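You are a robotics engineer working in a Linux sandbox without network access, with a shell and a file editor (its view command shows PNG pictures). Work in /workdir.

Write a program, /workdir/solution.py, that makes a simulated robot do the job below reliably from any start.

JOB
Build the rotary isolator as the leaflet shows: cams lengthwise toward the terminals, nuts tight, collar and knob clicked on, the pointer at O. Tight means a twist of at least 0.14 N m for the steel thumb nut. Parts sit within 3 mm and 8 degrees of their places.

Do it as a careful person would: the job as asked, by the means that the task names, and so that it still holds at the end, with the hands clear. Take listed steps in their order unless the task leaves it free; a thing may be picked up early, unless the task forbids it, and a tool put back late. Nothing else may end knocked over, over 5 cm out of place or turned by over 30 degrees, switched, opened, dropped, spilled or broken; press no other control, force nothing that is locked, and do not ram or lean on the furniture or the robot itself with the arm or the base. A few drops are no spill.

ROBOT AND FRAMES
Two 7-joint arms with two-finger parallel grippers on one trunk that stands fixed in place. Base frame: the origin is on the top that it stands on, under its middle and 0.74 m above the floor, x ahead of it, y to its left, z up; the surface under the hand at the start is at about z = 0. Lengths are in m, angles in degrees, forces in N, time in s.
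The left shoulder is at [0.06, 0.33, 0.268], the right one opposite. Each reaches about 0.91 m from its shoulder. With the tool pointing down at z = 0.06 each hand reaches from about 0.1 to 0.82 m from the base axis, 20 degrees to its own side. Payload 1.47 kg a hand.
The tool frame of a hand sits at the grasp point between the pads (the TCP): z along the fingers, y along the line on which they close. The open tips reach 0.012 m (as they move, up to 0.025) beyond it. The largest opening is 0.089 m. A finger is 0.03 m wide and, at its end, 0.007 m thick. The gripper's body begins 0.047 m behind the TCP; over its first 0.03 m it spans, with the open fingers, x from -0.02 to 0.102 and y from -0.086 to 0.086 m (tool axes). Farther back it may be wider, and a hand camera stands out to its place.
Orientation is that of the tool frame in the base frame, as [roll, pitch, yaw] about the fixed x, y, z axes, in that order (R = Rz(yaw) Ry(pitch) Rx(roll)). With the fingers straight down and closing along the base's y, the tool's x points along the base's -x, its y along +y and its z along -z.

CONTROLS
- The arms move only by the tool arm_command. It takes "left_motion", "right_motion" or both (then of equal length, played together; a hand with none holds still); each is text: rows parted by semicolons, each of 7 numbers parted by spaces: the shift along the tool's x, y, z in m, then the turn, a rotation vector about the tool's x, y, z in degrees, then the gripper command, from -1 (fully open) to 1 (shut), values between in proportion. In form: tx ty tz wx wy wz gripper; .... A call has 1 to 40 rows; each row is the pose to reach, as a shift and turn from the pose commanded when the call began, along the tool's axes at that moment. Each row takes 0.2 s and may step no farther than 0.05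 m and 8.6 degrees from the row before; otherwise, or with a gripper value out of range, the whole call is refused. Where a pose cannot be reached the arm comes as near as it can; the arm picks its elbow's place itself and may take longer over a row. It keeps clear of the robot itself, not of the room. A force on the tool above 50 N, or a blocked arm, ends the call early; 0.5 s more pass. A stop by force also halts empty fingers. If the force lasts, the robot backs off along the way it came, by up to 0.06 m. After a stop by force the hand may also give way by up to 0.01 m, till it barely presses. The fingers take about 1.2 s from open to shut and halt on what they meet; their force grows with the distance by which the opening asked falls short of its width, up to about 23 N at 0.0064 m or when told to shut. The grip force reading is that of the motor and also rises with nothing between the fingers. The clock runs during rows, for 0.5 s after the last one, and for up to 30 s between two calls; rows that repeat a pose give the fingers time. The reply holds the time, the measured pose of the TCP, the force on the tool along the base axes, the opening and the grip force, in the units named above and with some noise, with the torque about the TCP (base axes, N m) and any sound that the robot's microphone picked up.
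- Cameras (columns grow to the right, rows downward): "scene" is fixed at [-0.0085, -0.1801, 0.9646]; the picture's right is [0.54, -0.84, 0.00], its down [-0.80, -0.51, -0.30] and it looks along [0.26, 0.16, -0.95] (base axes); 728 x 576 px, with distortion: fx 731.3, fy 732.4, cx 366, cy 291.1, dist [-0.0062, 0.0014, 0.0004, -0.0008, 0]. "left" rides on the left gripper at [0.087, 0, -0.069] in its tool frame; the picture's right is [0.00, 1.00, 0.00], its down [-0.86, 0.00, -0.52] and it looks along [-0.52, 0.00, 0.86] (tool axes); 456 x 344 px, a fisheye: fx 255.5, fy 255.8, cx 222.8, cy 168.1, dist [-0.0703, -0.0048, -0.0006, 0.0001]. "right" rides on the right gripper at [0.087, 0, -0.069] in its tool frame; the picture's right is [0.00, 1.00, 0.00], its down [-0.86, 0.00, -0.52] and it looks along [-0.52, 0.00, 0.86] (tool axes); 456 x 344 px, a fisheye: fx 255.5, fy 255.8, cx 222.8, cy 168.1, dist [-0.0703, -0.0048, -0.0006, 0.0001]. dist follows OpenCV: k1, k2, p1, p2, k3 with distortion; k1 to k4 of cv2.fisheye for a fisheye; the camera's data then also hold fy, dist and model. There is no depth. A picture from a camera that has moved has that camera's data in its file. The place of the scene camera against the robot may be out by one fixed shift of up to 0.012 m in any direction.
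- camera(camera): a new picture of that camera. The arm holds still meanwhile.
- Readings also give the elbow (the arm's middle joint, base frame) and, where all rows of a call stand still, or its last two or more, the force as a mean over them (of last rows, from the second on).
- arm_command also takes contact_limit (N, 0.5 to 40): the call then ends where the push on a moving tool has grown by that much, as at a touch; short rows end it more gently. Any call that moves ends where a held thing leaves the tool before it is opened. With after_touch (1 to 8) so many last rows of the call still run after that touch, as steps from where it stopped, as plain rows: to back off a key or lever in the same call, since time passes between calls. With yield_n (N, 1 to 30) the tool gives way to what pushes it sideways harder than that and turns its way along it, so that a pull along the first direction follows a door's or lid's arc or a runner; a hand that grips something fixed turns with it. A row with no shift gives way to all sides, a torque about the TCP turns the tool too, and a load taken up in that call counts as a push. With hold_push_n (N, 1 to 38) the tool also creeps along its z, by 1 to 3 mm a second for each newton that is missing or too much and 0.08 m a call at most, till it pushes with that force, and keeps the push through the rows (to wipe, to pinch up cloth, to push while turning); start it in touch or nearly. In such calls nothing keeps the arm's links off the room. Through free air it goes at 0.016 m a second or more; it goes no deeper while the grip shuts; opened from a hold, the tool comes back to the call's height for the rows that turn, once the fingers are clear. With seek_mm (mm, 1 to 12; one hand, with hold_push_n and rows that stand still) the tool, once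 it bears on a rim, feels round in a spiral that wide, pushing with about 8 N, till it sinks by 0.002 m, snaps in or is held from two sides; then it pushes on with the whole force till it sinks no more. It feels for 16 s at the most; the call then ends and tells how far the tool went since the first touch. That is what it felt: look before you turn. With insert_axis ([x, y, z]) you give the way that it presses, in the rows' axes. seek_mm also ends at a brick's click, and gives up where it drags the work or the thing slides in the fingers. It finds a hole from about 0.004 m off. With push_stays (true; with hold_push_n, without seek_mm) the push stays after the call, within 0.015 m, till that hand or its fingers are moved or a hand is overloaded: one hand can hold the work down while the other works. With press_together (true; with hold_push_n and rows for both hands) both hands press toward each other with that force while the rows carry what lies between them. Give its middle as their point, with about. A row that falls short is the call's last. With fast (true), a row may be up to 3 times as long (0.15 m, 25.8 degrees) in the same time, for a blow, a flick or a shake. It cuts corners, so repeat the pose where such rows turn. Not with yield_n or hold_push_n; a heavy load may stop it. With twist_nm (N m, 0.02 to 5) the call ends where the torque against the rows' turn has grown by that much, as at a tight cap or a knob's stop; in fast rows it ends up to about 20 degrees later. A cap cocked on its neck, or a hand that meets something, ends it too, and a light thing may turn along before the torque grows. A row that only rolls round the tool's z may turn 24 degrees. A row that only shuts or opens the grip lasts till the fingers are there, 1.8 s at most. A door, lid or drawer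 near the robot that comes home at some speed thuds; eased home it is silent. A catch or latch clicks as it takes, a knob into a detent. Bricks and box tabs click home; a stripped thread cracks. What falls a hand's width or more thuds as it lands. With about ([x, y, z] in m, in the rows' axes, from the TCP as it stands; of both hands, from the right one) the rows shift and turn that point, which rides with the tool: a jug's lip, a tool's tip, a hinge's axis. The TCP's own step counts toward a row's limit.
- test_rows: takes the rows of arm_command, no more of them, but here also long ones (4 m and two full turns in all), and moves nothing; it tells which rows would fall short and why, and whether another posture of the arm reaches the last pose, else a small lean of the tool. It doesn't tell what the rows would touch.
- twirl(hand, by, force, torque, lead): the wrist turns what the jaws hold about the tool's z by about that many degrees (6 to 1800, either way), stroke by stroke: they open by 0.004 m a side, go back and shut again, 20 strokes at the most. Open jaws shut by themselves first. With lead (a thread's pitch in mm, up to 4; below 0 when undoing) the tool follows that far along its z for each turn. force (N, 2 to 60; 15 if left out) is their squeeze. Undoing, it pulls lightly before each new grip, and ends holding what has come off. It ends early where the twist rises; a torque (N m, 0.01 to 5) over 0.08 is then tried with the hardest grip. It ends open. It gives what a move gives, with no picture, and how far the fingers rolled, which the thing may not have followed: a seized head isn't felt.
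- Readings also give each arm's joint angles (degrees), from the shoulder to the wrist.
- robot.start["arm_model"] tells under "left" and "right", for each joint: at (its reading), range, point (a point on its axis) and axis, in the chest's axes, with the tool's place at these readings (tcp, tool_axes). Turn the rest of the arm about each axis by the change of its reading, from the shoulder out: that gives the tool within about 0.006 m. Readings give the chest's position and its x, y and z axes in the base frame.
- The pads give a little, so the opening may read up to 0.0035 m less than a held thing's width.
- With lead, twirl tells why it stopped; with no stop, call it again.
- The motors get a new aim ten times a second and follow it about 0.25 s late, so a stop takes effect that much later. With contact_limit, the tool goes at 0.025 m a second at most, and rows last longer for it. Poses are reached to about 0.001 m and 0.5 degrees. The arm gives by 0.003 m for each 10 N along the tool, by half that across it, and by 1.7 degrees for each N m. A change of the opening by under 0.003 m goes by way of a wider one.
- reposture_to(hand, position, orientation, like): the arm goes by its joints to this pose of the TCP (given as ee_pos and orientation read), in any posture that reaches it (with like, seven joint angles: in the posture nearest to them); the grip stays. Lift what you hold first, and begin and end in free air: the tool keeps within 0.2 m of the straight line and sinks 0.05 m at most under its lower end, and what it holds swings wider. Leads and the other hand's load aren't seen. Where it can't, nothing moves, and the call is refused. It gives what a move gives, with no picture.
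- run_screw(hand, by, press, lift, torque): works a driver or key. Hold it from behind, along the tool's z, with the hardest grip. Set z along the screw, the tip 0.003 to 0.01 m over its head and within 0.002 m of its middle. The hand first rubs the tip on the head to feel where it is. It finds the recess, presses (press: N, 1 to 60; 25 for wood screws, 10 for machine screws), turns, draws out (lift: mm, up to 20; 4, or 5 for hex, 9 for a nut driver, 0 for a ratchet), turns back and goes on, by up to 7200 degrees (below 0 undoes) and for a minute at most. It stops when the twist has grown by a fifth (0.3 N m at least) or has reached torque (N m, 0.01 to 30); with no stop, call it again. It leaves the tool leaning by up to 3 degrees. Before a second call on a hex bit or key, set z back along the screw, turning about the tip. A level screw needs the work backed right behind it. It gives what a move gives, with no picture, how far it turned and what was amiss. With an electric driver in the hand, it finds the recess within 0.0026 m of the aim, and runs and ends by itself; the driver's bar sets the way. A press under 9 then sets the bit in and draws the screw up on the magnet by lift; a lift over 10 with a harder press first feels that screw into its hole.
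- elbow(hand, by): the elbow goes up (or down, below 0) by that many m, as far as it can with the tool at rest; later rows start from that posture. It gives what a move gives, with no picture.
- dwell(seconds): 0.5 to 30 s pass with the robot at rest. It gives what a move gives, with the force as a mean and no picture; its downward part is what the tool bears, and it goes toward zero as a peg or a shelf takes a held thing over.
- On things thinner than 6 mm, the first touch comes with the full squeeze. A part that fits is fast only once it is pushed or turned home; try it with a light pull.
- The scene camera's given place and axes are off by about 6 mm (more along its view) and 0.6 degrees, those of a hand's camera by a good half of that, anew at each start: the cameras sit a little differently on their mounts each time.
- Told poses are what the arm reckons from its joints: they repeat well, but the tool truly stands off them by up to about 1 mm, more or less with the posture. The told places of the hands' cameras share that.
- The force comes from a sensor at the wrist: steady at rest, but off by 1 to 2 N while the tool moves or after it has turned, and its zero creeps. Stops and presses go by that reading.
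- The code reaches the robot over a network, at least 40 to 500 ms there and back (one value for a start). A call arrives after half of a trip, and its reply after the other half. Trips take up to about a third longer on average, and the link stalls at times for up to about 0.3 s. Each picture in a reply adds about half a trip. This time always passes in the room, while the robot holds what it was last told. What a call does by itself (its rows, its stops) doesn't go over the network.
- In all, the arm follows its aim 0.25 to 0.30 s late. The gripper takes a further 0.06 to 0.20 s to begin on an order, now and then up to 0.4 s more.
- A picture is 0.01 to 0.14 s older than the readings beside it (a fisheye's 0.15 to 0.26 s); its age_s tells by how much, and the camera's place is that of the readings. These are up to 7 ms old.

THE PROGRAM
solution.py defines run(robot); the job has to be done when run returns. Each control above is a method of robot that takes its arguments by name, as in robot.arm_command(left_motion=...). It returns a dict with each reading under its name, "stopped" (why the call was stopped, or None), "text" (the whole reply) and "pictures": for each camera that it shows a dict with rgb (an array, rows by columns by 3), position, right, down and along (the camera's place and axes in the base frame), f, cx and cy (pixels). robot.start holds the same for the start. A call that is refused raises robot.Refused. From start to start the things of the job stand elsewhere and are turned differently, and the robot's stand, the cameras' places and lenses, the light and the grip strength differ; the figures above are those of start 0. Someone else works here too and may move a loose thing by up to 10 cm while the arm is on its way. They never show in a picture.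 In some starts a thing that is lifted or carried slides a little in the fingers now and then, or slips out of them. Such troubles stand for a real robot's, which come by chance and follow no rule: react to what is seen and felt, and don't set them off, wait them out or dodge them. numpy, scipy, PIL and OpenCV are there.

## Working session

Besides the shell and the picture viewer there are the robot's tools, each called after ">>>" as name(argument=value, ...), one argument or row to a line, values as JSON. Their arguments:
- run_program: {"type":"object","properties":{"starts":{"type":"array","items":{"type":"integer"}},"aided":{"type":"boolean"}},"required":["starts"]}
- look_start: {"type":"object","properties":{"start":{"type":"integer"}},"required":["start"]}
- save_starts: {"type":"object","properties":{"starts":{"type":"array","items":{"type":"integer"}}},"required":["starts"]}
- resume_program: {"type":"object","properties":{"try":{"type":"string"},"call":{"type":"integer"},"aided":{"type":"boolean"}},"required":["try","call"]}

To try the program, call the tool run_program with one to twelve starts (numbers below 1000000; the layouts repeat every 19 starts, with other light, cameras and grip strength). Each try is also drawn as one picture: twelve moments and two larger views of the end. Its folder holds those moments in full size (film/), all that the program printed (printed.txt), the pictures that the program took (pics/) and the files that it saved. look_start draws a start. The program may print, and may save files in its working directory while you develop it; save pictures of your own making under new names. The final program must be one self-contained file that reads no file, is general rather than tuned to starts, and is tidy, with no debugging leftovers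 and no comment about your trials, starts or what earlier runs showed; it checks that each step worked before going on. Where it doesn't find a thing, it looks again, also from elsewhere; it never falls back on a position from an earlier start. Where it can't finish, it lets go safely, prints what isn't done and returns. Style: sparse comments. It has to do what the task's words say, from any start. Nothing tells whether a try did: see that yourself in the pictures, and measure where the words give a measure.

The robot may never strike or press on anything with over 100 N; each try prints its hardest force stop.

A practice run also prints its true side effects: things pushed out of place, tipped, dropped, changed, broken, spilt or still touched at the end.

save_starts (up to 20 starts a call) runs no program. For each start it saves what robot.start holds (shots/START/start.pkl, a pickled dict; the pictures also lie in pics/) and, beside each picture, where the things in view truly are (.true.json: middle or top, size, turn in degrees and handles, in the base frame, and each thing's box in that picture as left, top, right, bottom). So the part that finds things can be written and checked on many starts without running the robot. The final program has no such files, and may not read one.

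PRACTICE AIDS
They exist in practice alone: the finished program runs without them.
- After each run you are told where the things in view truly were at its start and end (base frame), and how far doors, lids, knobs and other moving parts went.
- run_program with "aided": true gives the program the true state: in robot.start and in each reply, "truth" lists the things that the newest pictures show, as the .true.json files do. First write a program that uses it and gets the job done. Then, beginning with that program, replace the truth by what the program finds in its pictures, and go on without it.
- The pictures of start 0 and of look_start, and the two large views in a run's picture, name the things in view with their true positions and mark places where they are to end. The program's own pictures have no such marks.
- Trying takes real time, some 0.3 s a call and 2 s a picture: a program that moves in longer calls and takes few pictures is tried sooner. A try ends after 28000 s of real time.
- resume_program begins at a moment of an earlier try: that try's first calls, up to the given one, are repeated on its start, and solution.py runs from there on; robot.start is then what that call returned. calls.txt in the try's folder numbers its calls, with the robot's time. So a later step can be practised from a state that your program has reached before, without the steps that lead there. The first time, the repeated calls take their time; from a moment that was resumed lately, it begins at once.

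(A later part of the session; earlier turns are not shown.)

View /workdir/v/a.png

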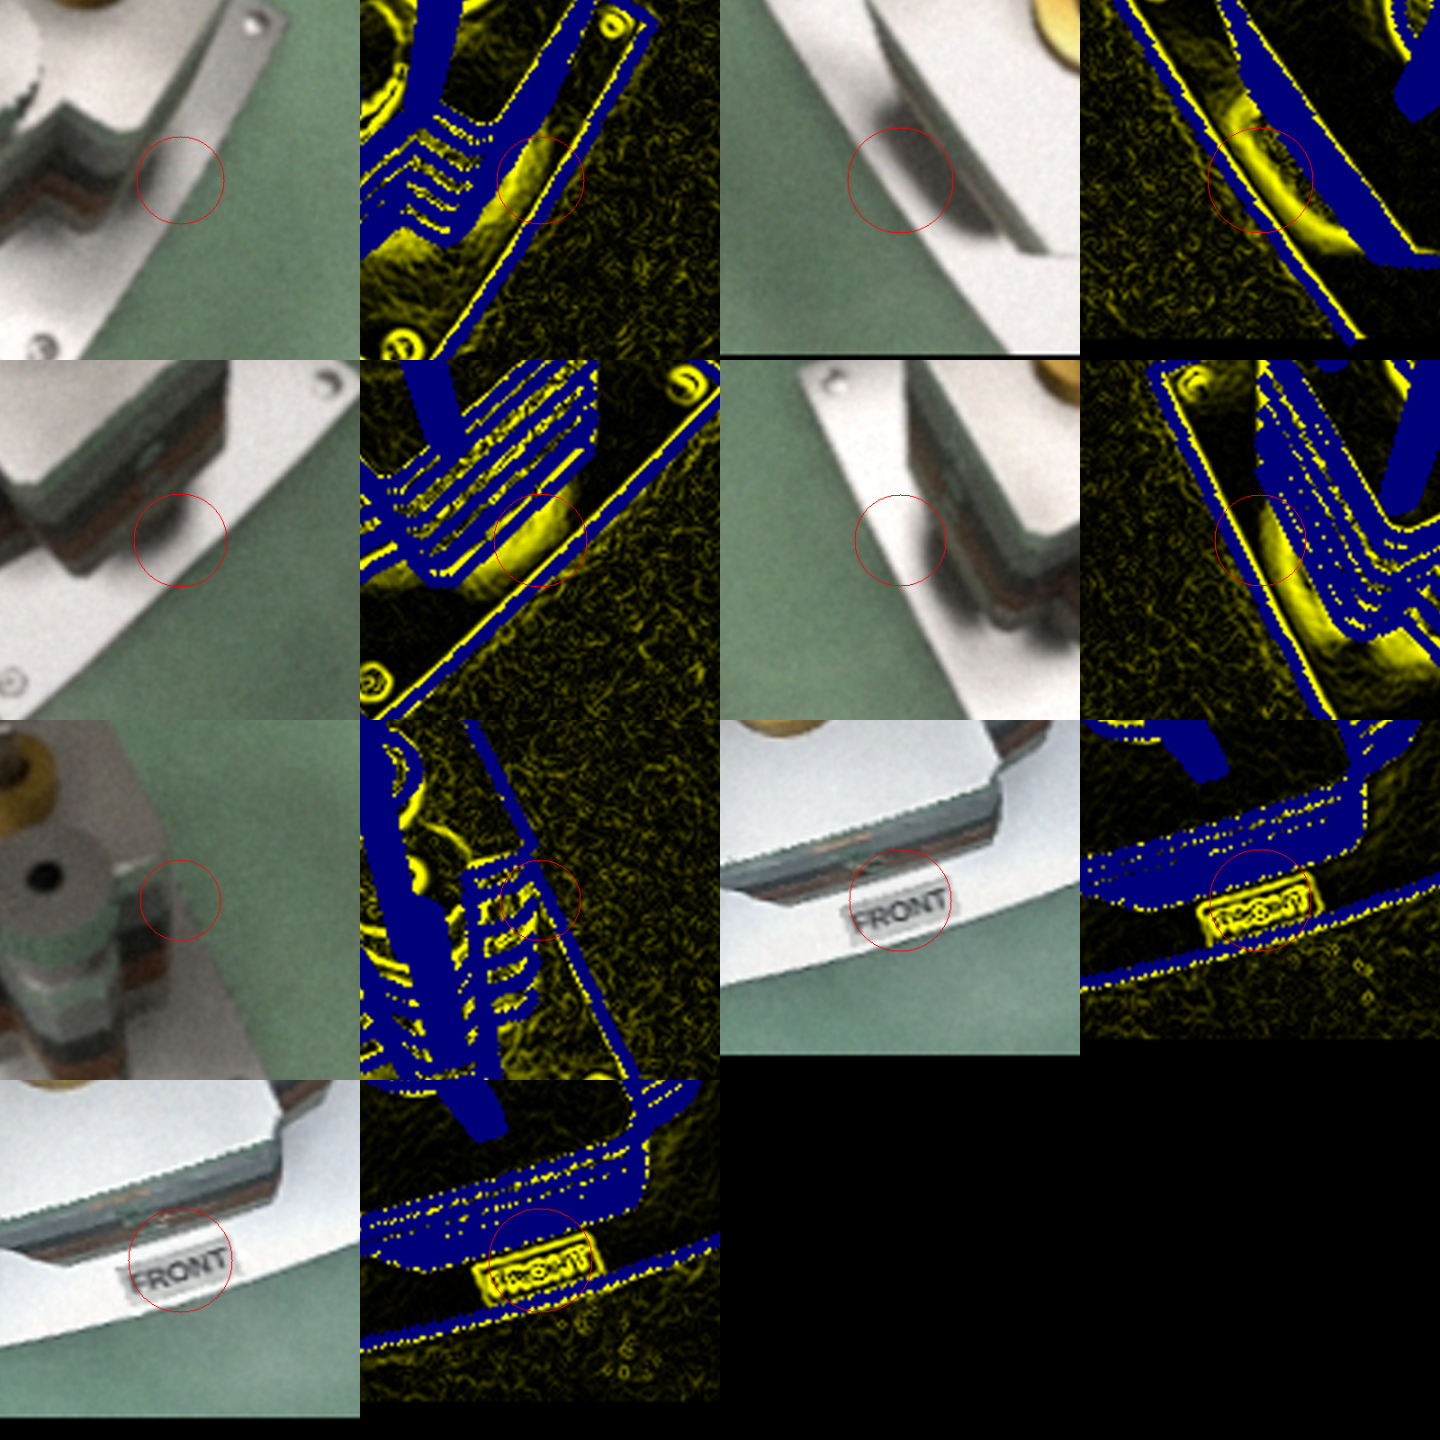

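```bash
cd /workdir/dev; wc -l *.py | tail -80; cat f_job.py
```

```text
    57 a_head.py
    90 b_shapes.py
   156 c_view.py
    24 cam0.py
   222 d_find.py
    69 d_parts.py
   181 d_tumble.py
   231 e_arm.py
   121 e_stray.py
     4 ed.py
   661 f_job.py
    58 h1.py
    14 h2.py
    64 h3.py
    32 h4.py
    33 h5.py
    20 h6.py
    24 h7.py
    26 lib0.py
    59 lib1.py
     7 m1.py
    10 m2.py
    19 m3.py
    19 m4.py
    12 m5.py
    35 m6.py
    28 m7.py
    17 mkresume.py
    28 n1.py
    26 n2.py
    33 r1.py
    22 r2.py
    15 t1.py
    19 t10.py
     9 t11.py
    14 t12.py
    13 t13.py
    10 t14.py
    14 t15.py
    24 t16.py
     9 t17.py
    13 t18.py
    22 t19.py
    22 t2.py
    42 t20.py
    10 t21.py
     6 t22.py
    26 t23.py
     8 t24.py
    31 t25.py
    11 t26.py
    22 t27.py
    10 t28.py
    12 t29.py
     9 t3.py
    16 t30.py
    23 t31.py
    17 t32.py
    37 t33.py
    16 t34.py
    25 t35.py
    31 t36.py
     9 t37.py
    33 t38.py
    13 t39.py
    19 t4.py
    25 t40.py
    15 t41.py
    12 t5.py
    31 t6.py
    18 t7.py
    20 t8.py
    13 t9.py
    24 util.py
   105 z_debug.py
  3275 total
# ---------------------------------------------------------------- the job

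class Again(Trouble):
    """The part has to be taken afresh."""


class Slipped(Again):
    """The part has left the hand."""


class Hold:
    """Where a part sits in the hand, and how far it has slid toward the tips since it was taken."""

    def __init__(self, arm, kind, shape, pose):
        self.arm, self.kind, self.shape = arm, kind, shape
        self.offset, self.spin = (pose[:3] - arm.at) @ arm.axes, arm.axes.T @ turn(*pose[3:])
        self.facing, self.lean, self.gap = bearing(self.spin[1]) + 90, lean_of(self.spin.T), arm.gap
        self.slide, self.first_sight = 0.0, None

    def pose(self):
        return pose_of(self.arm.at + self.arm.axes @ self.offset - self.slide * UP, self.arm.axes @ self.spin)

    def points(self, axes):
        """The part's walls, from the TCP of a tool with these axes."""
        return (self.shape.skin @ self.spin.T + self.offset) @ axes.T - self.slide * UP

    def travel_z(self):
        leans = (self.arm.here[4], np.clip(self.lean, *LEANS))
        return max(TRAVEL_Z, *(0.112 - self.points(tool_axes(0, lean))[:, 2].min() for lean in leans))

    def resting(self, spot, heading, lean):
        """The station that sets the part on the mat."""
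        axes = tool_axes(heading, lean)
        points = self.points(axes)
        z = max(-points[:, 2].min(), 2.5 * MM + pad_drop(lean) - finger_reach(self.gap) * axes[2, 2])
        return station(spot - points.mean(axis=0), heading, z, lean)

    def station(self, pose):
        heading = pose[3] + self.facing
        point = pose[:3] + self.slide * UP - tool_axes(heading, self.lean) @ self.offset
        return station(point, heading, lean=self.lean)

    def memorise(self):
        """Notes how the camera sees the part while it is still where it was gripped."""
        expected = self.pose()
        pose = fit(self.shape, [self.arm.look()], expected, (1 * MM, 1 * MM, 1 * MM, 2, 2, 2), (2.5, 1.5))[0]
        self.first_sight = (pose[:3] - expected[:3]) @ self.arm.axes, pose[3:] - expected[3:]

    def watch(self, others=()):
        """Measures the slide anew, and tells whether the part still sits level and firm."""
        if not self.first_sight:
            return True
        view, (shift, twist) = self.arm.look(), self.first_sight
        expected = self.pose() + [*(self.arm.axes @ shift), *twist]
        fits = [fit(self.shape, [view], expected - [0, 0, by * MM, 0, 0, 0], (0, 0, 2 * MM, 0, 0, 0), (2.5, 1.5), others)
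                for by in (0, 2.5, 5, 7.5, 10, 12.5, -2.5)]
        pose = max(fits, key=lambda found: found[1] - 8 * abs(found[0][2] - expected[2])
                   + (0.3 * mark_strength(view, KNOB, found[0]) if self.shape is KNOB else 0))[0]
        tilted, score = fit(self.shape, [view], pose, (0.5 * MM, 0.5 * MM, 1 * MM, 2, 4, 4), (2.5, 1.5), others)
        if score > 0.4 and abs(expected[2] - pose[2]) > 1.2 * MM:
            self.slide += expected[2] - pose[2]
        return score > 0.35 and np.abs(tilted - pose)[4:].max() < 5


class Grasp:
    def __init__(self, arm, kind, grip, flip, lean):
        self.arm, self.kind, self.grip, self.flip, self.lean = arm, kind, grip, flip, lean
        self.width = grip[3] * MM
        self.opening = self.width + 15 * MM
        self.fetch = lean > 0 or grip != kind.grips[0]

    def station(self, pose):
        heading = pose[3] + self.grip[2] + self.flip
        corner = 15 * MM * np.sin(np.radians(self.lean))
        tips = max(self.kind.tips, max(self.kind.tips - 3 * MM, 2 * MM) + corner)
        middle = placed(np.array([self.grip[0] * MM, self.grip[1] * MM, tips]), pose)
        return station(middle - finger_reach(self.width) * tool_axes(heading, self.lean)[:, 2], heading, lean=self.lean)


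# Per step: the part, its seat along the studs' line and its height there, and the height where it first meets a post.
STEPS = [("spindle", 0, 8, 20), ("cam", 0, 20, 92), ("brown wafer", 0, 20, 78), ("cam", 0, 34, 92),
         ("black wafer", 0, 34, 78), ("cam", 0, 48, 92), ("grey wafer", 0, 48, 78), ("top plate", 0, 62, 78),
         ("bush", 0, 62, 92), ("nut", STUD_SPAN, 70, 78), ("nut", -STUD_SPAN, 70, 78),
         ("collar", 0, 70, 92), ("knob", 0, 81.3, 92)]

# Offsets to try when a part lands on a rim, in mm along and across the pads.
PROBES = [(0, 0), (1.2, 0), (-1.2, 0), (0, 1.2), (0, -1.2), (1.4, 1.4), (-1.4, 1.4), (-1.4, -1.4), (1.4, -1.4),
          (2.7, 0), (-2.7, 0)]

THREAD_START, THREAD_PITCH = 75.8 * MM, 1 * MM
SNUG, TIGHT, HARDEST = 0.12, 0.15, 0.24  # N m

# Places for the left hand to look from, as (x, y, z, heading, lean); mirrored for the right.
LOOKOUTS = [(0.30, 0.38, 0.22, 0, 0), (0.22, 0.16, 0.22, 0, 0), (0.19, 0.10, 0.21, -125, 10),
            (0.42, 0.30, 0.22, -160, 10), (0.36, 0.06, 0.22, 180, 10)]
MORE_LOOKOUTS = [(0.44, 0.14, 0.20, 180, 5), (0.21, 0.0, 0.24, -90, 5), (0.40, 0.44, 0.20, -120, 5),
                 (0.24, 0.46, 0.20, -60, 5), (0.33, 0.25, 0.24, -90, 5), (0.13, 0.10, 0.20, -30, 5),
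                 (0.22, 0.06, 0.22, -160, 10)]


class Job:
    def __init__(self, robot):
        self.robot = robot
        self.bench = Bench()
        self.arms = [Arm(robot, name, self.bench) for name in ("right", "left")]
        self.wanted = [name for name, *_ in STEPS]
        self.base = {}
        self.hold = None
        self.astray = None

    def use(self, arm):
        for other in self.arms:
            if other is not arm or abs(arm.joints[2]) > 75 and not self.hold:
                other.park()
        return arm

    def kinds(self):
        return [KINDS[name] for name in dict.fromkeys(self.wanted)]

    # ---- looking

    def view_from(self, arm, lookout):
        x, y, z, heading, lean = lookout
        stop = station((x, arm.side * y, z), arm.side * heading, lean=lean)
        if not self.use(arm).reaches([stop], FULL_GAP):
            return None
        arm.go(stop, opening=FULL_GAP, within=10 * MM)
        return arm.look()

    def scan(self, view, kinds):
        if view:
            self.bench.scan(view, view.eye - 0.06 * view.tool_axes[:, 0], 0.28, kinds)

    def lookouts(self, near):
        places = [(arm, lookout) for lookout in LOOKOUTS + MORE_LOOKOUTS for arm in self.arms]
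        return sorted(places, key=lambda p: distance(near, (p[1][0], p[0].side * p[1][1])) + 0.1 * (p[0].side * near[1] < 0))

    def find(self, kind):
        places = self.lookouts(self.bench.last_place[kind])
        while places and not self.bench.best(kind):
            self.scan(self.view_from(*places.pop(0)), self.kinds() + [kind] * (kind.name == "base"))
        return self.bench.best(kind)

    def calibrate(self, arm, rough):
        """Finds the base as this arm reckons it, and how its camera sits, from views all round it."""
        views = []
        for heading, back in ((180, 0.025), (90, 0.05), (0, 0), (-90, 0)):
            stop = station(rough[:3] - back * unit(180), -arm.side * heading, 0.13)
            if self.use(arm).reaches([stop], FULL_GAP):
                arm.go(stop, opening=FULL_GAP)
                views.append(arm.look())
        if len(views) < 3:
            raise Trouble("the base is out of reach")
        pose, score = fit_with_mount(BASE, views, rough, arm.mount)
        if score < 0.5:
            raise Trouble("the base was not seen clearly")
        return max((pose, pose + [0, 0, 0, 180, 0, 0]), key=lambda p: self.lettering(views, p))

    @staticmethod
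    def lettering(views, pose):
        """How much print shows where the base has its FRONT label."""
        line = placed(np.c_[np.linspace(-10, 10, 41), np.full(41, -35.5), np.full(41, 3.5)] * MM, pose)
        return np.mean([np.abs(np.diff(np.log(view.sample(view.project(line))[:, 1].clip(0) + 8))).mean()
                        for view in views if view.shows(line).all() and not BASE.hides(line, pose, view.eye).any()]
                       or [0])

    def survey(self):
        for arm in self.arms:
            arm.park()
        for arm in self.arms[::-1]:
            views = [view for view in [self.view_from(arm, lookout) for lookout in LOOKOUTS] if view]
            if not self.base:
                self.scan(views[-1], [KINDS["base"]])
                if not self.find(KINDS["base"]):
                    raise Trouble("the base was not found")
                rough = self.bench.best(KINDS["base"]).pose
            rough = self.base[arm] = self.calibrate(arm, rough)
            self.bench.loose = [thing for thing in self.bench.loose if thing.kind.name != "base"]
            self.bench.fixed = [(BASE, rough)]
            for view in views:
                view.remount(arm.mount)
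                self.scan(view, self.kinds())

    # ---- picking up and putting down

    def plan(self, thing, refused):
        obstacles = self.bench.obstacles(but=thing)
        obstacles = obstacles[np.linalg.norm(obstacles[:, :2] - thing.pose[:2], axis=1) < 0.17]
        step = 90 if thing.kind.name == "spindle" else 180 if thing.shape.period or thing.shape.marks else 15
        options = []
        for arm, grip, flip, lean in product(self.arms, thing.kind.grips, range(0, 360, step), (0, 6, 12, 18)):
            grasp = Grasp(arm, thing.kind, grip, flip, lean)
            stop = grasp.station(thing.pose)
            if arm.strain(stop) == np.inf or grasp.fetch and thing.kind.name == "spindle":
                continue
            spare = room(stop, grasp.opening, obstacles)
            cost = (arm.strain(stop) + 5 * grasp.fetch + 0.1 * lean + 300 * max(0, 0.012 - spare) + 10 * (spare < 2 * MM)
                    + 8 * sum(a is arm and np.allclose(s, stop, atol=0.01) for a, s in refused))
            options.append((cost, grasp, stop))
        for _, grasp, stop in sorted(options, key=lambda option: option[0])[:60]:
            nearer = stop - [*(6 * MM * unit(grasp.arm.outward(stop))), 0, 0]
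            if self.use(grasp.arm).reaches([raised(stop, TRAVEL_Z), stop, nearer], grasp.opening):
                return grasp
        raise Trouble("the %s is out of reach" % thing.kind.name)

    def confirm(self, thing, view):
        """Finds a thing again from above, as it may have been moved; None unless it lies as it did."""
        self.bench.loose.remove(thing)
        self.bench.scan(view, thing.pose, 0.17, self.kinds())
        if not any(thing.overlaps(other) for other in self.bench.loose):
            pose, score = fit(thing.shape, [view], thing.pose, FLAT)
            if score > 0.6:
                self.bench.loose.append(Thing(thing.kind, pose, thing.quality))
        period = 360 if thing.shape.marks else thing.shape.period
        for new in self.bench.loose:
            turned = wrap(new.pose[3] - thing.pose[3], period) if period else 0
            if new.kind is thing.kind and distance(new.pose, thing.pose) < 15 * MM and abs(turned) < 12:
                new.pose[3] = thing.pose[3] + turned
                return new
        return None

    def grab(self, thing, grasp):
        """One attempt to take a part from where it lies; tells whether the hand has it."""
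        arm = grasp.arm
        arm.go(raised(grasp.station(thing.pose), TRAVEL_Z), opening=FULL_GAP)
        above = arm.look()
        thing = self.confirm(thing, above)
        if thing is None or not arm.reaches([grasp.station(thing.pose)], grasp.opening):
            return False
        arm.go(raised(grasp.station(thing.pose), thing.shape.height + 0.034), opening=max(grasp.opening, 0.06))
        close = arm.look()
        pose, score = fit(thing.shape, [close], thing.pose, FLAT)
        if score < 0.4 or distance(pose, thing.pose) > 4 * MM:
            self.bench.loose.remove(thing)
            return False
        pose = fit(thing.shape, [above, close], pose, (2 * MM, 2 * MM, 0.5 * MM, 3, 0, 0), (2, 1.5))[0]
        pose[2] = 0
        stop = grasp.station(pose)
        arm.go(raised(stop, thing.shape.height + 0.029), opening=grasp.opening)
        if arm.feel(stop, 5, 4 * MM) or np.linalg.norm(arm.at - stop[:3]) > 2.5 * MM:
            return False
        arm.grip(0)
        if abs(arm.gap - grasp.width) > (5 if grasp.fetch else 2.5) * MM:
            arm.grip(grasp.opening)
            return False
        self.take(grasp, thing, pose)
        return True

    def take(self, grasp, thing, pose):
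        """Notes a gripped part, which the jaws have centred and squared."""
        arm, shape = grasp.arm, thing.shape
        self.bench.loose.remove(thing)
        self.bench.vacate(shape, pose)
        if shape is SPINDLE_IN_STAND:
            self.bench.fixed.append((STAND, pose.copy()))
            shape, pose[2] = SPINDLE, SPINDLE_FOOT
        pose[:3] += arm.axes[:, 1] * ((arm.at - grasp.station(pose)[:3]) @ arm.axes[:, 1])
        if shape is not CAM:
            pose[3] = arm.heading - grasp.grip[2] - grasp.flip
        self.hold = Hold(arm, thing.kind, shape, pose)
        self.hold.memorise()

    def check_grip(self):
        hold, arm = self.hold, self.hold.arm
        if arm.gap < hold.gap - 4 * MM:
            arm.grip(0)
            if arm.gap < 10 * MM:
                self.lose(hold)
            hold.gap, hold.first_sight = arm.gap, None
            raise Again("the %s shifted in the fingers" % hold.kind.name)

    def lose(self, hold):
        self.hold, self.astray = None, hold.pose()[:3]
        if hold.shape is SPINDLE and distance(self.astray, self.stand()) < 6 * MM:
            self.astray = None
            self.refill_stand()
        hold.arm.grip(hold.gap + 7 * MM)
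        hold.arm.rise(HIGH_Z)
        raise Slipped("the %s slipped out of the fingers" % hold.kind.name)

    def carry(self, *path, within=3 * MM):
        try:
            self.hold.arm.go(*path, within=within)
        except Halted:
            self.hold.arm.grip(0)
            self.check_grip()
            raise
        self.check_grip()
< truncated lines 366-408 >
...D), np.zeros(6))

    def refill_stand(self):
        self.bench.loose.append(Thing(KINDS["spindle"], self.stand(), 2.5))
        self.bench.fixed = [entry for entry in self.bench.fixed if entry[0] is not STAND]

    def put_back_spindle(self):
        hold, stand = self.hold, self.stand()
        seat = stand + [0, 0, SPINDLE_FOOT, 90 * round(wrap(hold.pose()[3] - stand[3]) / 90), 0, 0]
        stop = hold.station(seat)
        self.carry(raised(stop, hold.travel_z()), raised(stop, stop[2] + STAND.height), within=0.7 * MM)
        self.work_down(seat)
        self.refill_stand()
        self.release(hold.arm, 8 * MM)

    def let_go(self):
        """Puts away whatever is in the hand."""
        if self.hold:
            self.lift()
            self.put_back_spindle() if self.hold.shape is SPINDLE and abs(self.hold.lean) < 5 else self.put_down()

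    def doubt(self, thing):
        """Takes a thing that cannot be gripped to be not what it seemed."""
        self.bench.loose = [other for other in self.bench.loose if other.kind is not thing.kind or not thing.overlaps(other)]
        self.bench.vacate(thing.shape, thing.pose)
        self.bench.fixed += [(STAND, thing.pose)] * (thing.shape is SPINDLE_IN_STAND)
        self.astray = thing.pose[:3]

    def pick(self, kind):
        refused = []
        for _ in range(16):
            if self.astray is not None:
                self.retrieve(kind)
            if self.hold:
                return self.lift()
            thing = self.find(kind)
            if not thing:
                self.astray = self.bench.last_place[kind][:3]
                continue
            grasp = self.plan(thing, refused)
            attempt = (grasp.arm, grasp.station(thing.pose))
            try:
                held = self.grab(thing, grasp)
            except Halted:
                held = False
            if held and grasp.fetch:
                self.let_go()
            elif not held:
                refused.append(attempt)
                grasp.arm.rise()
                if len(refused) % 5 == 0:
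                    self.doubt(thing)
        raise Trouble("the %s could not be picked up" % kind.name)

    # ---- getting back a part that has fallen

    def circle(self, spot, lowest, margin):
        """Views of a spot from three sides, each from as low as leaves the hand a margin."""
        arm = min(self.arms, key=lambda arm: 0.05 * arm.parked - arm.side * spot[1])
        obstacles = self.bench.obstacles()
        for twist in (0, 110, -110):
            for share, back in ((1, 0.025), (1, -0.03), (0.6, -0.04), (0.3, -0.09)):
                heading = arm.outward(spot) + share * twist
                stop = station(spot - back * unit(heading), heading, lowest)
                while stop[2] < HIGH_Z and room(stop, FULL_GAP, obstacles) < margin:
                    stop[2] += 0.01
                path = [raised(stop, HIGH_Z), stop]
                if room(stop, FULL_GAP, obstacles) > 15 * MM and self.use(arm).reaches(path, FULL_GAP):
                    arm.go(*path, opening=FULL_GAP, within=10 * MM)
                    view = arm.look()
                    arm.rise(HIGH_Z)
                    yield view
                    break

    def leads(self, kind, near):
        """Places where a lost part may lie, each with how far round it to search."""
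        seen = []

        def news(views):
            for view in filter(None, views):
                self.scan(view, [])
                for spot in Clues(view, kind, self.bench).spots(kind.solid, near)[:3]:
                    afar = np.hypot(*spot[:2]) > 0.1 and all(distance(spot, arm.shoulder) > 0.1 for arm in self.arms)
                    if afar and all(distance(spot, other) > 15 * MM for other in seen):
                        seen.append(spot)
                        yield spot, 15 * MM + 0.5 * kind.solid.radius

        yield from news(self.circle(near, HIGH_Z, 0))
        yield near, 45 * MM
        yield self.base[self.arms[0]][:3], 75 * MM
        yield from news(self.view_from(*place) for place in self.lookouts(near))
        yield from ((pose[:3], shape.radius + 10 * MM) for shape, pose in self.bench.known()[::-1] if pose[2] == 0)

    def inspect(self, kind, spot, spread):
        radius = kind.solid.radius
        views = list(self.circle(spot, 0.04 + max(1.6 * radius, spread), radius + 8 * MM))
        if len(views) < 2:
            return None
        things = plainly_seen(views, spot, self.kinds())
        for thing in things[::-1]:
            if not any(other.kind is kind and other.overlaps(thing) for other in things):
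                self.bench.enter(thing)
        return Stray(kind, views, self.bench, spot, spread)

    def search(self, kind, misses):
        """The likeliest sighting of a lost part; one counts the less, the more grips have missed there."""
        found = []
        for spot, spread in self.leads(kind, self.astray):
            stray = self.inspect(kind, spot, spread)
            if stray and stray.match > 0.12 and (spread > 40 * MM or distance(stray.middle, spot) > 20 * MM):
                stray = self.inspect(kind, stray.middle, 10 * MM)
            if stray and stray.match > 0.22 and stray.score > 0.14:
                stray.score -= 0.1 * sum(distance(stray.middle, miss) < 8 * MM for miss in misses)
                found.append(stray)
                if stray.score > 0.3:
                    break
        if not found:
            raise Trouble("the %s was not found" % kind.name)
        return max(found, key=lambda stray: stray.score)

    def plan_for_stray(self, stray, refused):
        self.bench.bare |= np.linalg.norm(self.bench.cells - stray.middle * [1, 1, 0], axis=2) < stray.kind.solid.radius
        options = [(grip.cost + arm.strain(grip.stop) + 8 * sum(arm is a and is_like(grip.stop, s) for a, s in refused),
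                    arm, grip) for grip, arm in product(stray.grips(self.bench.obstacles()), self.arms)]
        beyond = []
        for cost, arm, grip in sorted(options, key=lambda option: option[0]):
            if cost == np.inf or len(beyond) > 60:
                break
            if not any(arm is a and is_like(grip.stop, s) for a, s in beyond):
                if self.use(arm).reaches(overhead(grip.stop, HIGH_Z) + [grip.stop], grip.opening):
                    return arm, grip
                beyond.append((arm, grip.stop))
        return None, None

    def seize(self, stray, arm, grip):
        """One attempt to lift a tumbled part; tells whether the hand has it."""
        stop = grip.stop
        arm.go(*overhead(stop, HIGH_Z), raised(stop, stop[2] + stray.top - stray.middle[2] + 0.03), opening=grip.opening)
        arm.feel(stop, 5)
        if arm.at[2] < stop[2] + 4 * MM:
            arm.grip(0)
            if 3.5 * MM < arm.gap < grip.width + 7 * MM:
                middle = stray.middle + arm.axes[:, 1] * ((arm.at - stray.middle) @ arm.axes[:, 1])
                pose = pose_of(middle - grip.spin[:, 2] * grip.shape.height / 2, grip.spin)
                self.hold, self.astray = Hold(arm, stray.kind, grip.shape, pose), None
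                stuck = arm.feel(raised(arm.here, max(0.1, stop[2] + 0.04)), 12, 5 * MM)
                self.check_grip()
                if not stuck:
                    return True
                self.hold, self.astray = None, stray.middle
            arm.grip(grip.opening)
        arm.rise(HIGH_Z)
        return False

    def retrieve(self, kind):
        """Stands a fallen part upright on bare mat, in as many grips as it takes; the spindle stays in the hand."""
        refused, misses = [], []
        while len(refused) < 12 and len(misses) < 9:
            stray = self.search(kind, misses)
            self.astray, thing = stray.middle, stray.at_rest()
            if thing:
                self.astray = None
                return self.bench.enter(thing)
            arm, grip = self.plan_for_stray(stray, refused)
            if not grip:
                misses += [stray.middle] * 3
                continue
            refused.append((arm, grip.stop))
            if not self.seize(stray, arm, grip):
                misses.append(stray.middle)
            elif grip.shape is SPINDLE:
                return
            else:
                self.let_go()
        raise Trouble("the %s could not be gripped and set upright" % kind.name)

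    # ---- fitting

    def seat_for(self, across, height):
        """The part's pose on the base, the way round that suits the wrist."""
        hold, base = self.hold, self.base[self.hold.arm]
        point = placed(np.array([across, 0, height]) * MM, base)
        if hold.shape.marks:
            yaws = [base[3]]
        elif hold.shape is SPINDLE:
            yaws = [base[3] + by - hold.facing for by in (90, 270)]
        elif hold.shape.period:
            yaws = [base[3], base[3] + 180]
        else:
            yaws = [base[3] + by - hold.facing for by in (0, 180)]
        yaw = min(yaws, key=lambda y: abs(hold.arm.wrist(hold.station(np.array([*point, y])))))
        return np.array([*point, yaw, 0, 0])

    def work_down(self, seat, slack=2.5 * MM, force=8):
        """Lowers the part to a pose; where it lands on a rim, it is lifted and tried a little to one side."""
        hold, arm = self.hold, self.hold.arm
        centre, probe, level, probes = seat, seat, np.inf, []
        arm.snapped = False
        arm.feel(hold.station(seat), min(force, 6), 2 * MM)
        while True:
            self.check_grip()
            if arm.snapped or hold.pose()[2] < seat[2] + slack:
                return
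            if arm.at[2] < level - 2 * MM:
                centre, level, probes = probe, arm.at[2], list(PROBES)
                hold.watch(self.bench.fixed)
                continue
            if not probes:
                raise Again("the %s did not go on" % hold.kind.name)
            probe = centre + [*(turn(arm.heading) @ [*probes.pop(0), 0] * MM), 0, 0, 0]
            arm.play([raised(stop, arm.at[2] + 2.5 * MM) for stop in (arm.here, hold.station(probe))])
            arm.feel(hold.station(probe), force, 1 * MM)

    def click(self, seat):
        arm = self.hold.arm
        self.work_down(seat, force=12)
        for force in (6, 14, 20):
            arm.feel(raised(arm.here, arm.at[2] - 15 * MM), force, 1 * MM)
            if arm.snapped:
                return
        raise Again("the %s did not click on" % self.hold.kind.name)

    def screw(self, seat):
        """Starts a nut on its stud and runs it down till it is tight."""
        hold, arm = self.hold, self.hold.arm
        self.work_down(seat + [0, 0, THREAD_START - 1.5 * MM - seat[2], 0, 0, 0], slack=2.7 * MM, force=4)
        self.hold = None
        axis, height = arm.aim.copy(), THREAD_START

        def regrip(wind):
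            axis[:] = *seat[:2], max(height, seat[2]) + 3.5 * MM + finger_reach(hold.gap)
            arm.grip(hold.gap + 7 * MM)
            arm.roll(wind, axis)
            arm.grip(0)

        for _ in range(15):
            rolled, snug = arm.roll(-120, axis - THREAD_PITCH * 2 / 3 * UP, twist_nm=SNUG)
            height -= THREAD_PITCH * rolled / 360
            if snug and height < seat[2] + 1.5 * MM:
                for _ in range(3):
                    regrip(40)
                    arm.roll(-30, axis, step=4, twist_nm=HARDEST)
                regrip(40)
                if arm.meets_twist(TIGHT):
                    return
            regrip(120)
            if arm.gap < hold.gap - 4 * MM:
                self.lose(hold)
        arm.grip(hold.gap + 7 * MM)
        raise Trouble("a nut did not come tight")

    def insert(self, seat, entry):
        hold, arm = self.hold, self.hold.arm
        self.carry(*overhead(hold.station(seat), hold.travel_z()))
        if not hold.watch():
            hold.first_sight = None
            raise Again("the %s turned in the fingers" % hold.kind.name)
        stop = hold.station(seat)
        self.carry(raised(stop, stop[2] + entry - seat[2] + 5 * MM), within=0.7 * MM)
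        if hold.shape is NUT:
            self.screw(seat)
        elif hold.shape.marks:
            self.click(seat)
        else:
            # Any lower, and the fingers' links would come down on the studs.
            short = 0.031 + finger_reach(hold.gap) - stop[2] if hold.shape is CAM else 0
            self.work_down(seat + [0, 0, max(0.5 * MM, short), 0, 0, 0])
        self.release(arm, 6 * MM)

    def is_seated(self, arm, shape, seat):
        for twist in (0, 60, -60):
            if twist:
                stop = station(seat, arm.outward(seat) + twist, TRAVEL_Z + 0.015)
                arm.go(stop, opening=FULL_GAP)
            pose, score = fit(shape, [arm.look()], seat, (1 * MM, 1 * MM, 3 * MM, 3, 0, 0), others=self.bench.fixed)
            # Glare makes a dark part look smaller, and so lower, than it is.
            if score > (0.42 if shape is KNOB else 0.5) and distance(pose, seat) < 3 * MM and -6 * MM < (pose - seat)[2] < 3 * MM:
                return True
        return False

    def try_fitting(self, kind, across, height, entry):
        self.let_go()
        for arm in self.arms:
            arm.rise()
        self.pick(kind)
        arm, shape, seat = self.hold.arm, self.hold.shape, self.seat_for(across, height)
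        fastens = shape is NUT or shape.marks
        try:
            self.insert(seat, entry * MM)
        except Slipped:
            # A plain part may have fallen right into its place.
            if fastens or self.astray is None or distance(self.astray, seat) > 8 * MM:
                raise
        if not self.is_seated(arm, shape, seat):
            self.astray = seat[:3]
            raise (Trouble if fastens else Again)("the %s is not seen in its place" % kind.name)
        self.astray = None
        self.bench.fixed.append((shape, seat))

    def fit_part(self, name, *place):
        for _ in range(10):
            try:
                return self.try_fitting(KINDS[name], *place)
            except (Again, Halted) as setback:
                if sum(arm.knocks for arm in self.arms) > 1:
                    raise Trouble("the hands keep meeting something")
                print("Trying again: %s." % setback)
        raise Trouble("the %s could not be fitted" % name)

    def build(self):
        self.survey()
        for step in STEPS[-len(self.wanted):]:
            self.fit_part(*step)
            self.wanted.pop(0)

    def clear_hands(self):
        for action in (self.let_go, *(arm.rise for arm in self.arms), *(arm.park for arm in self.arms)):
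            try:
                action()
            except (Trouble, self.robot.Refused) as trouble:
                print("While clearing the hands: %s." % trouble)


def run(robot):
    job = Job(robot)
    try:
        job.build()
        print("The isolator is built.")
    except (Trouble, robot.Refused) as trouble:
        print("Stopped: %s. Not done: %s." % (trouble, ", ".join(job.wanted)))
    job.clear_hands()
```

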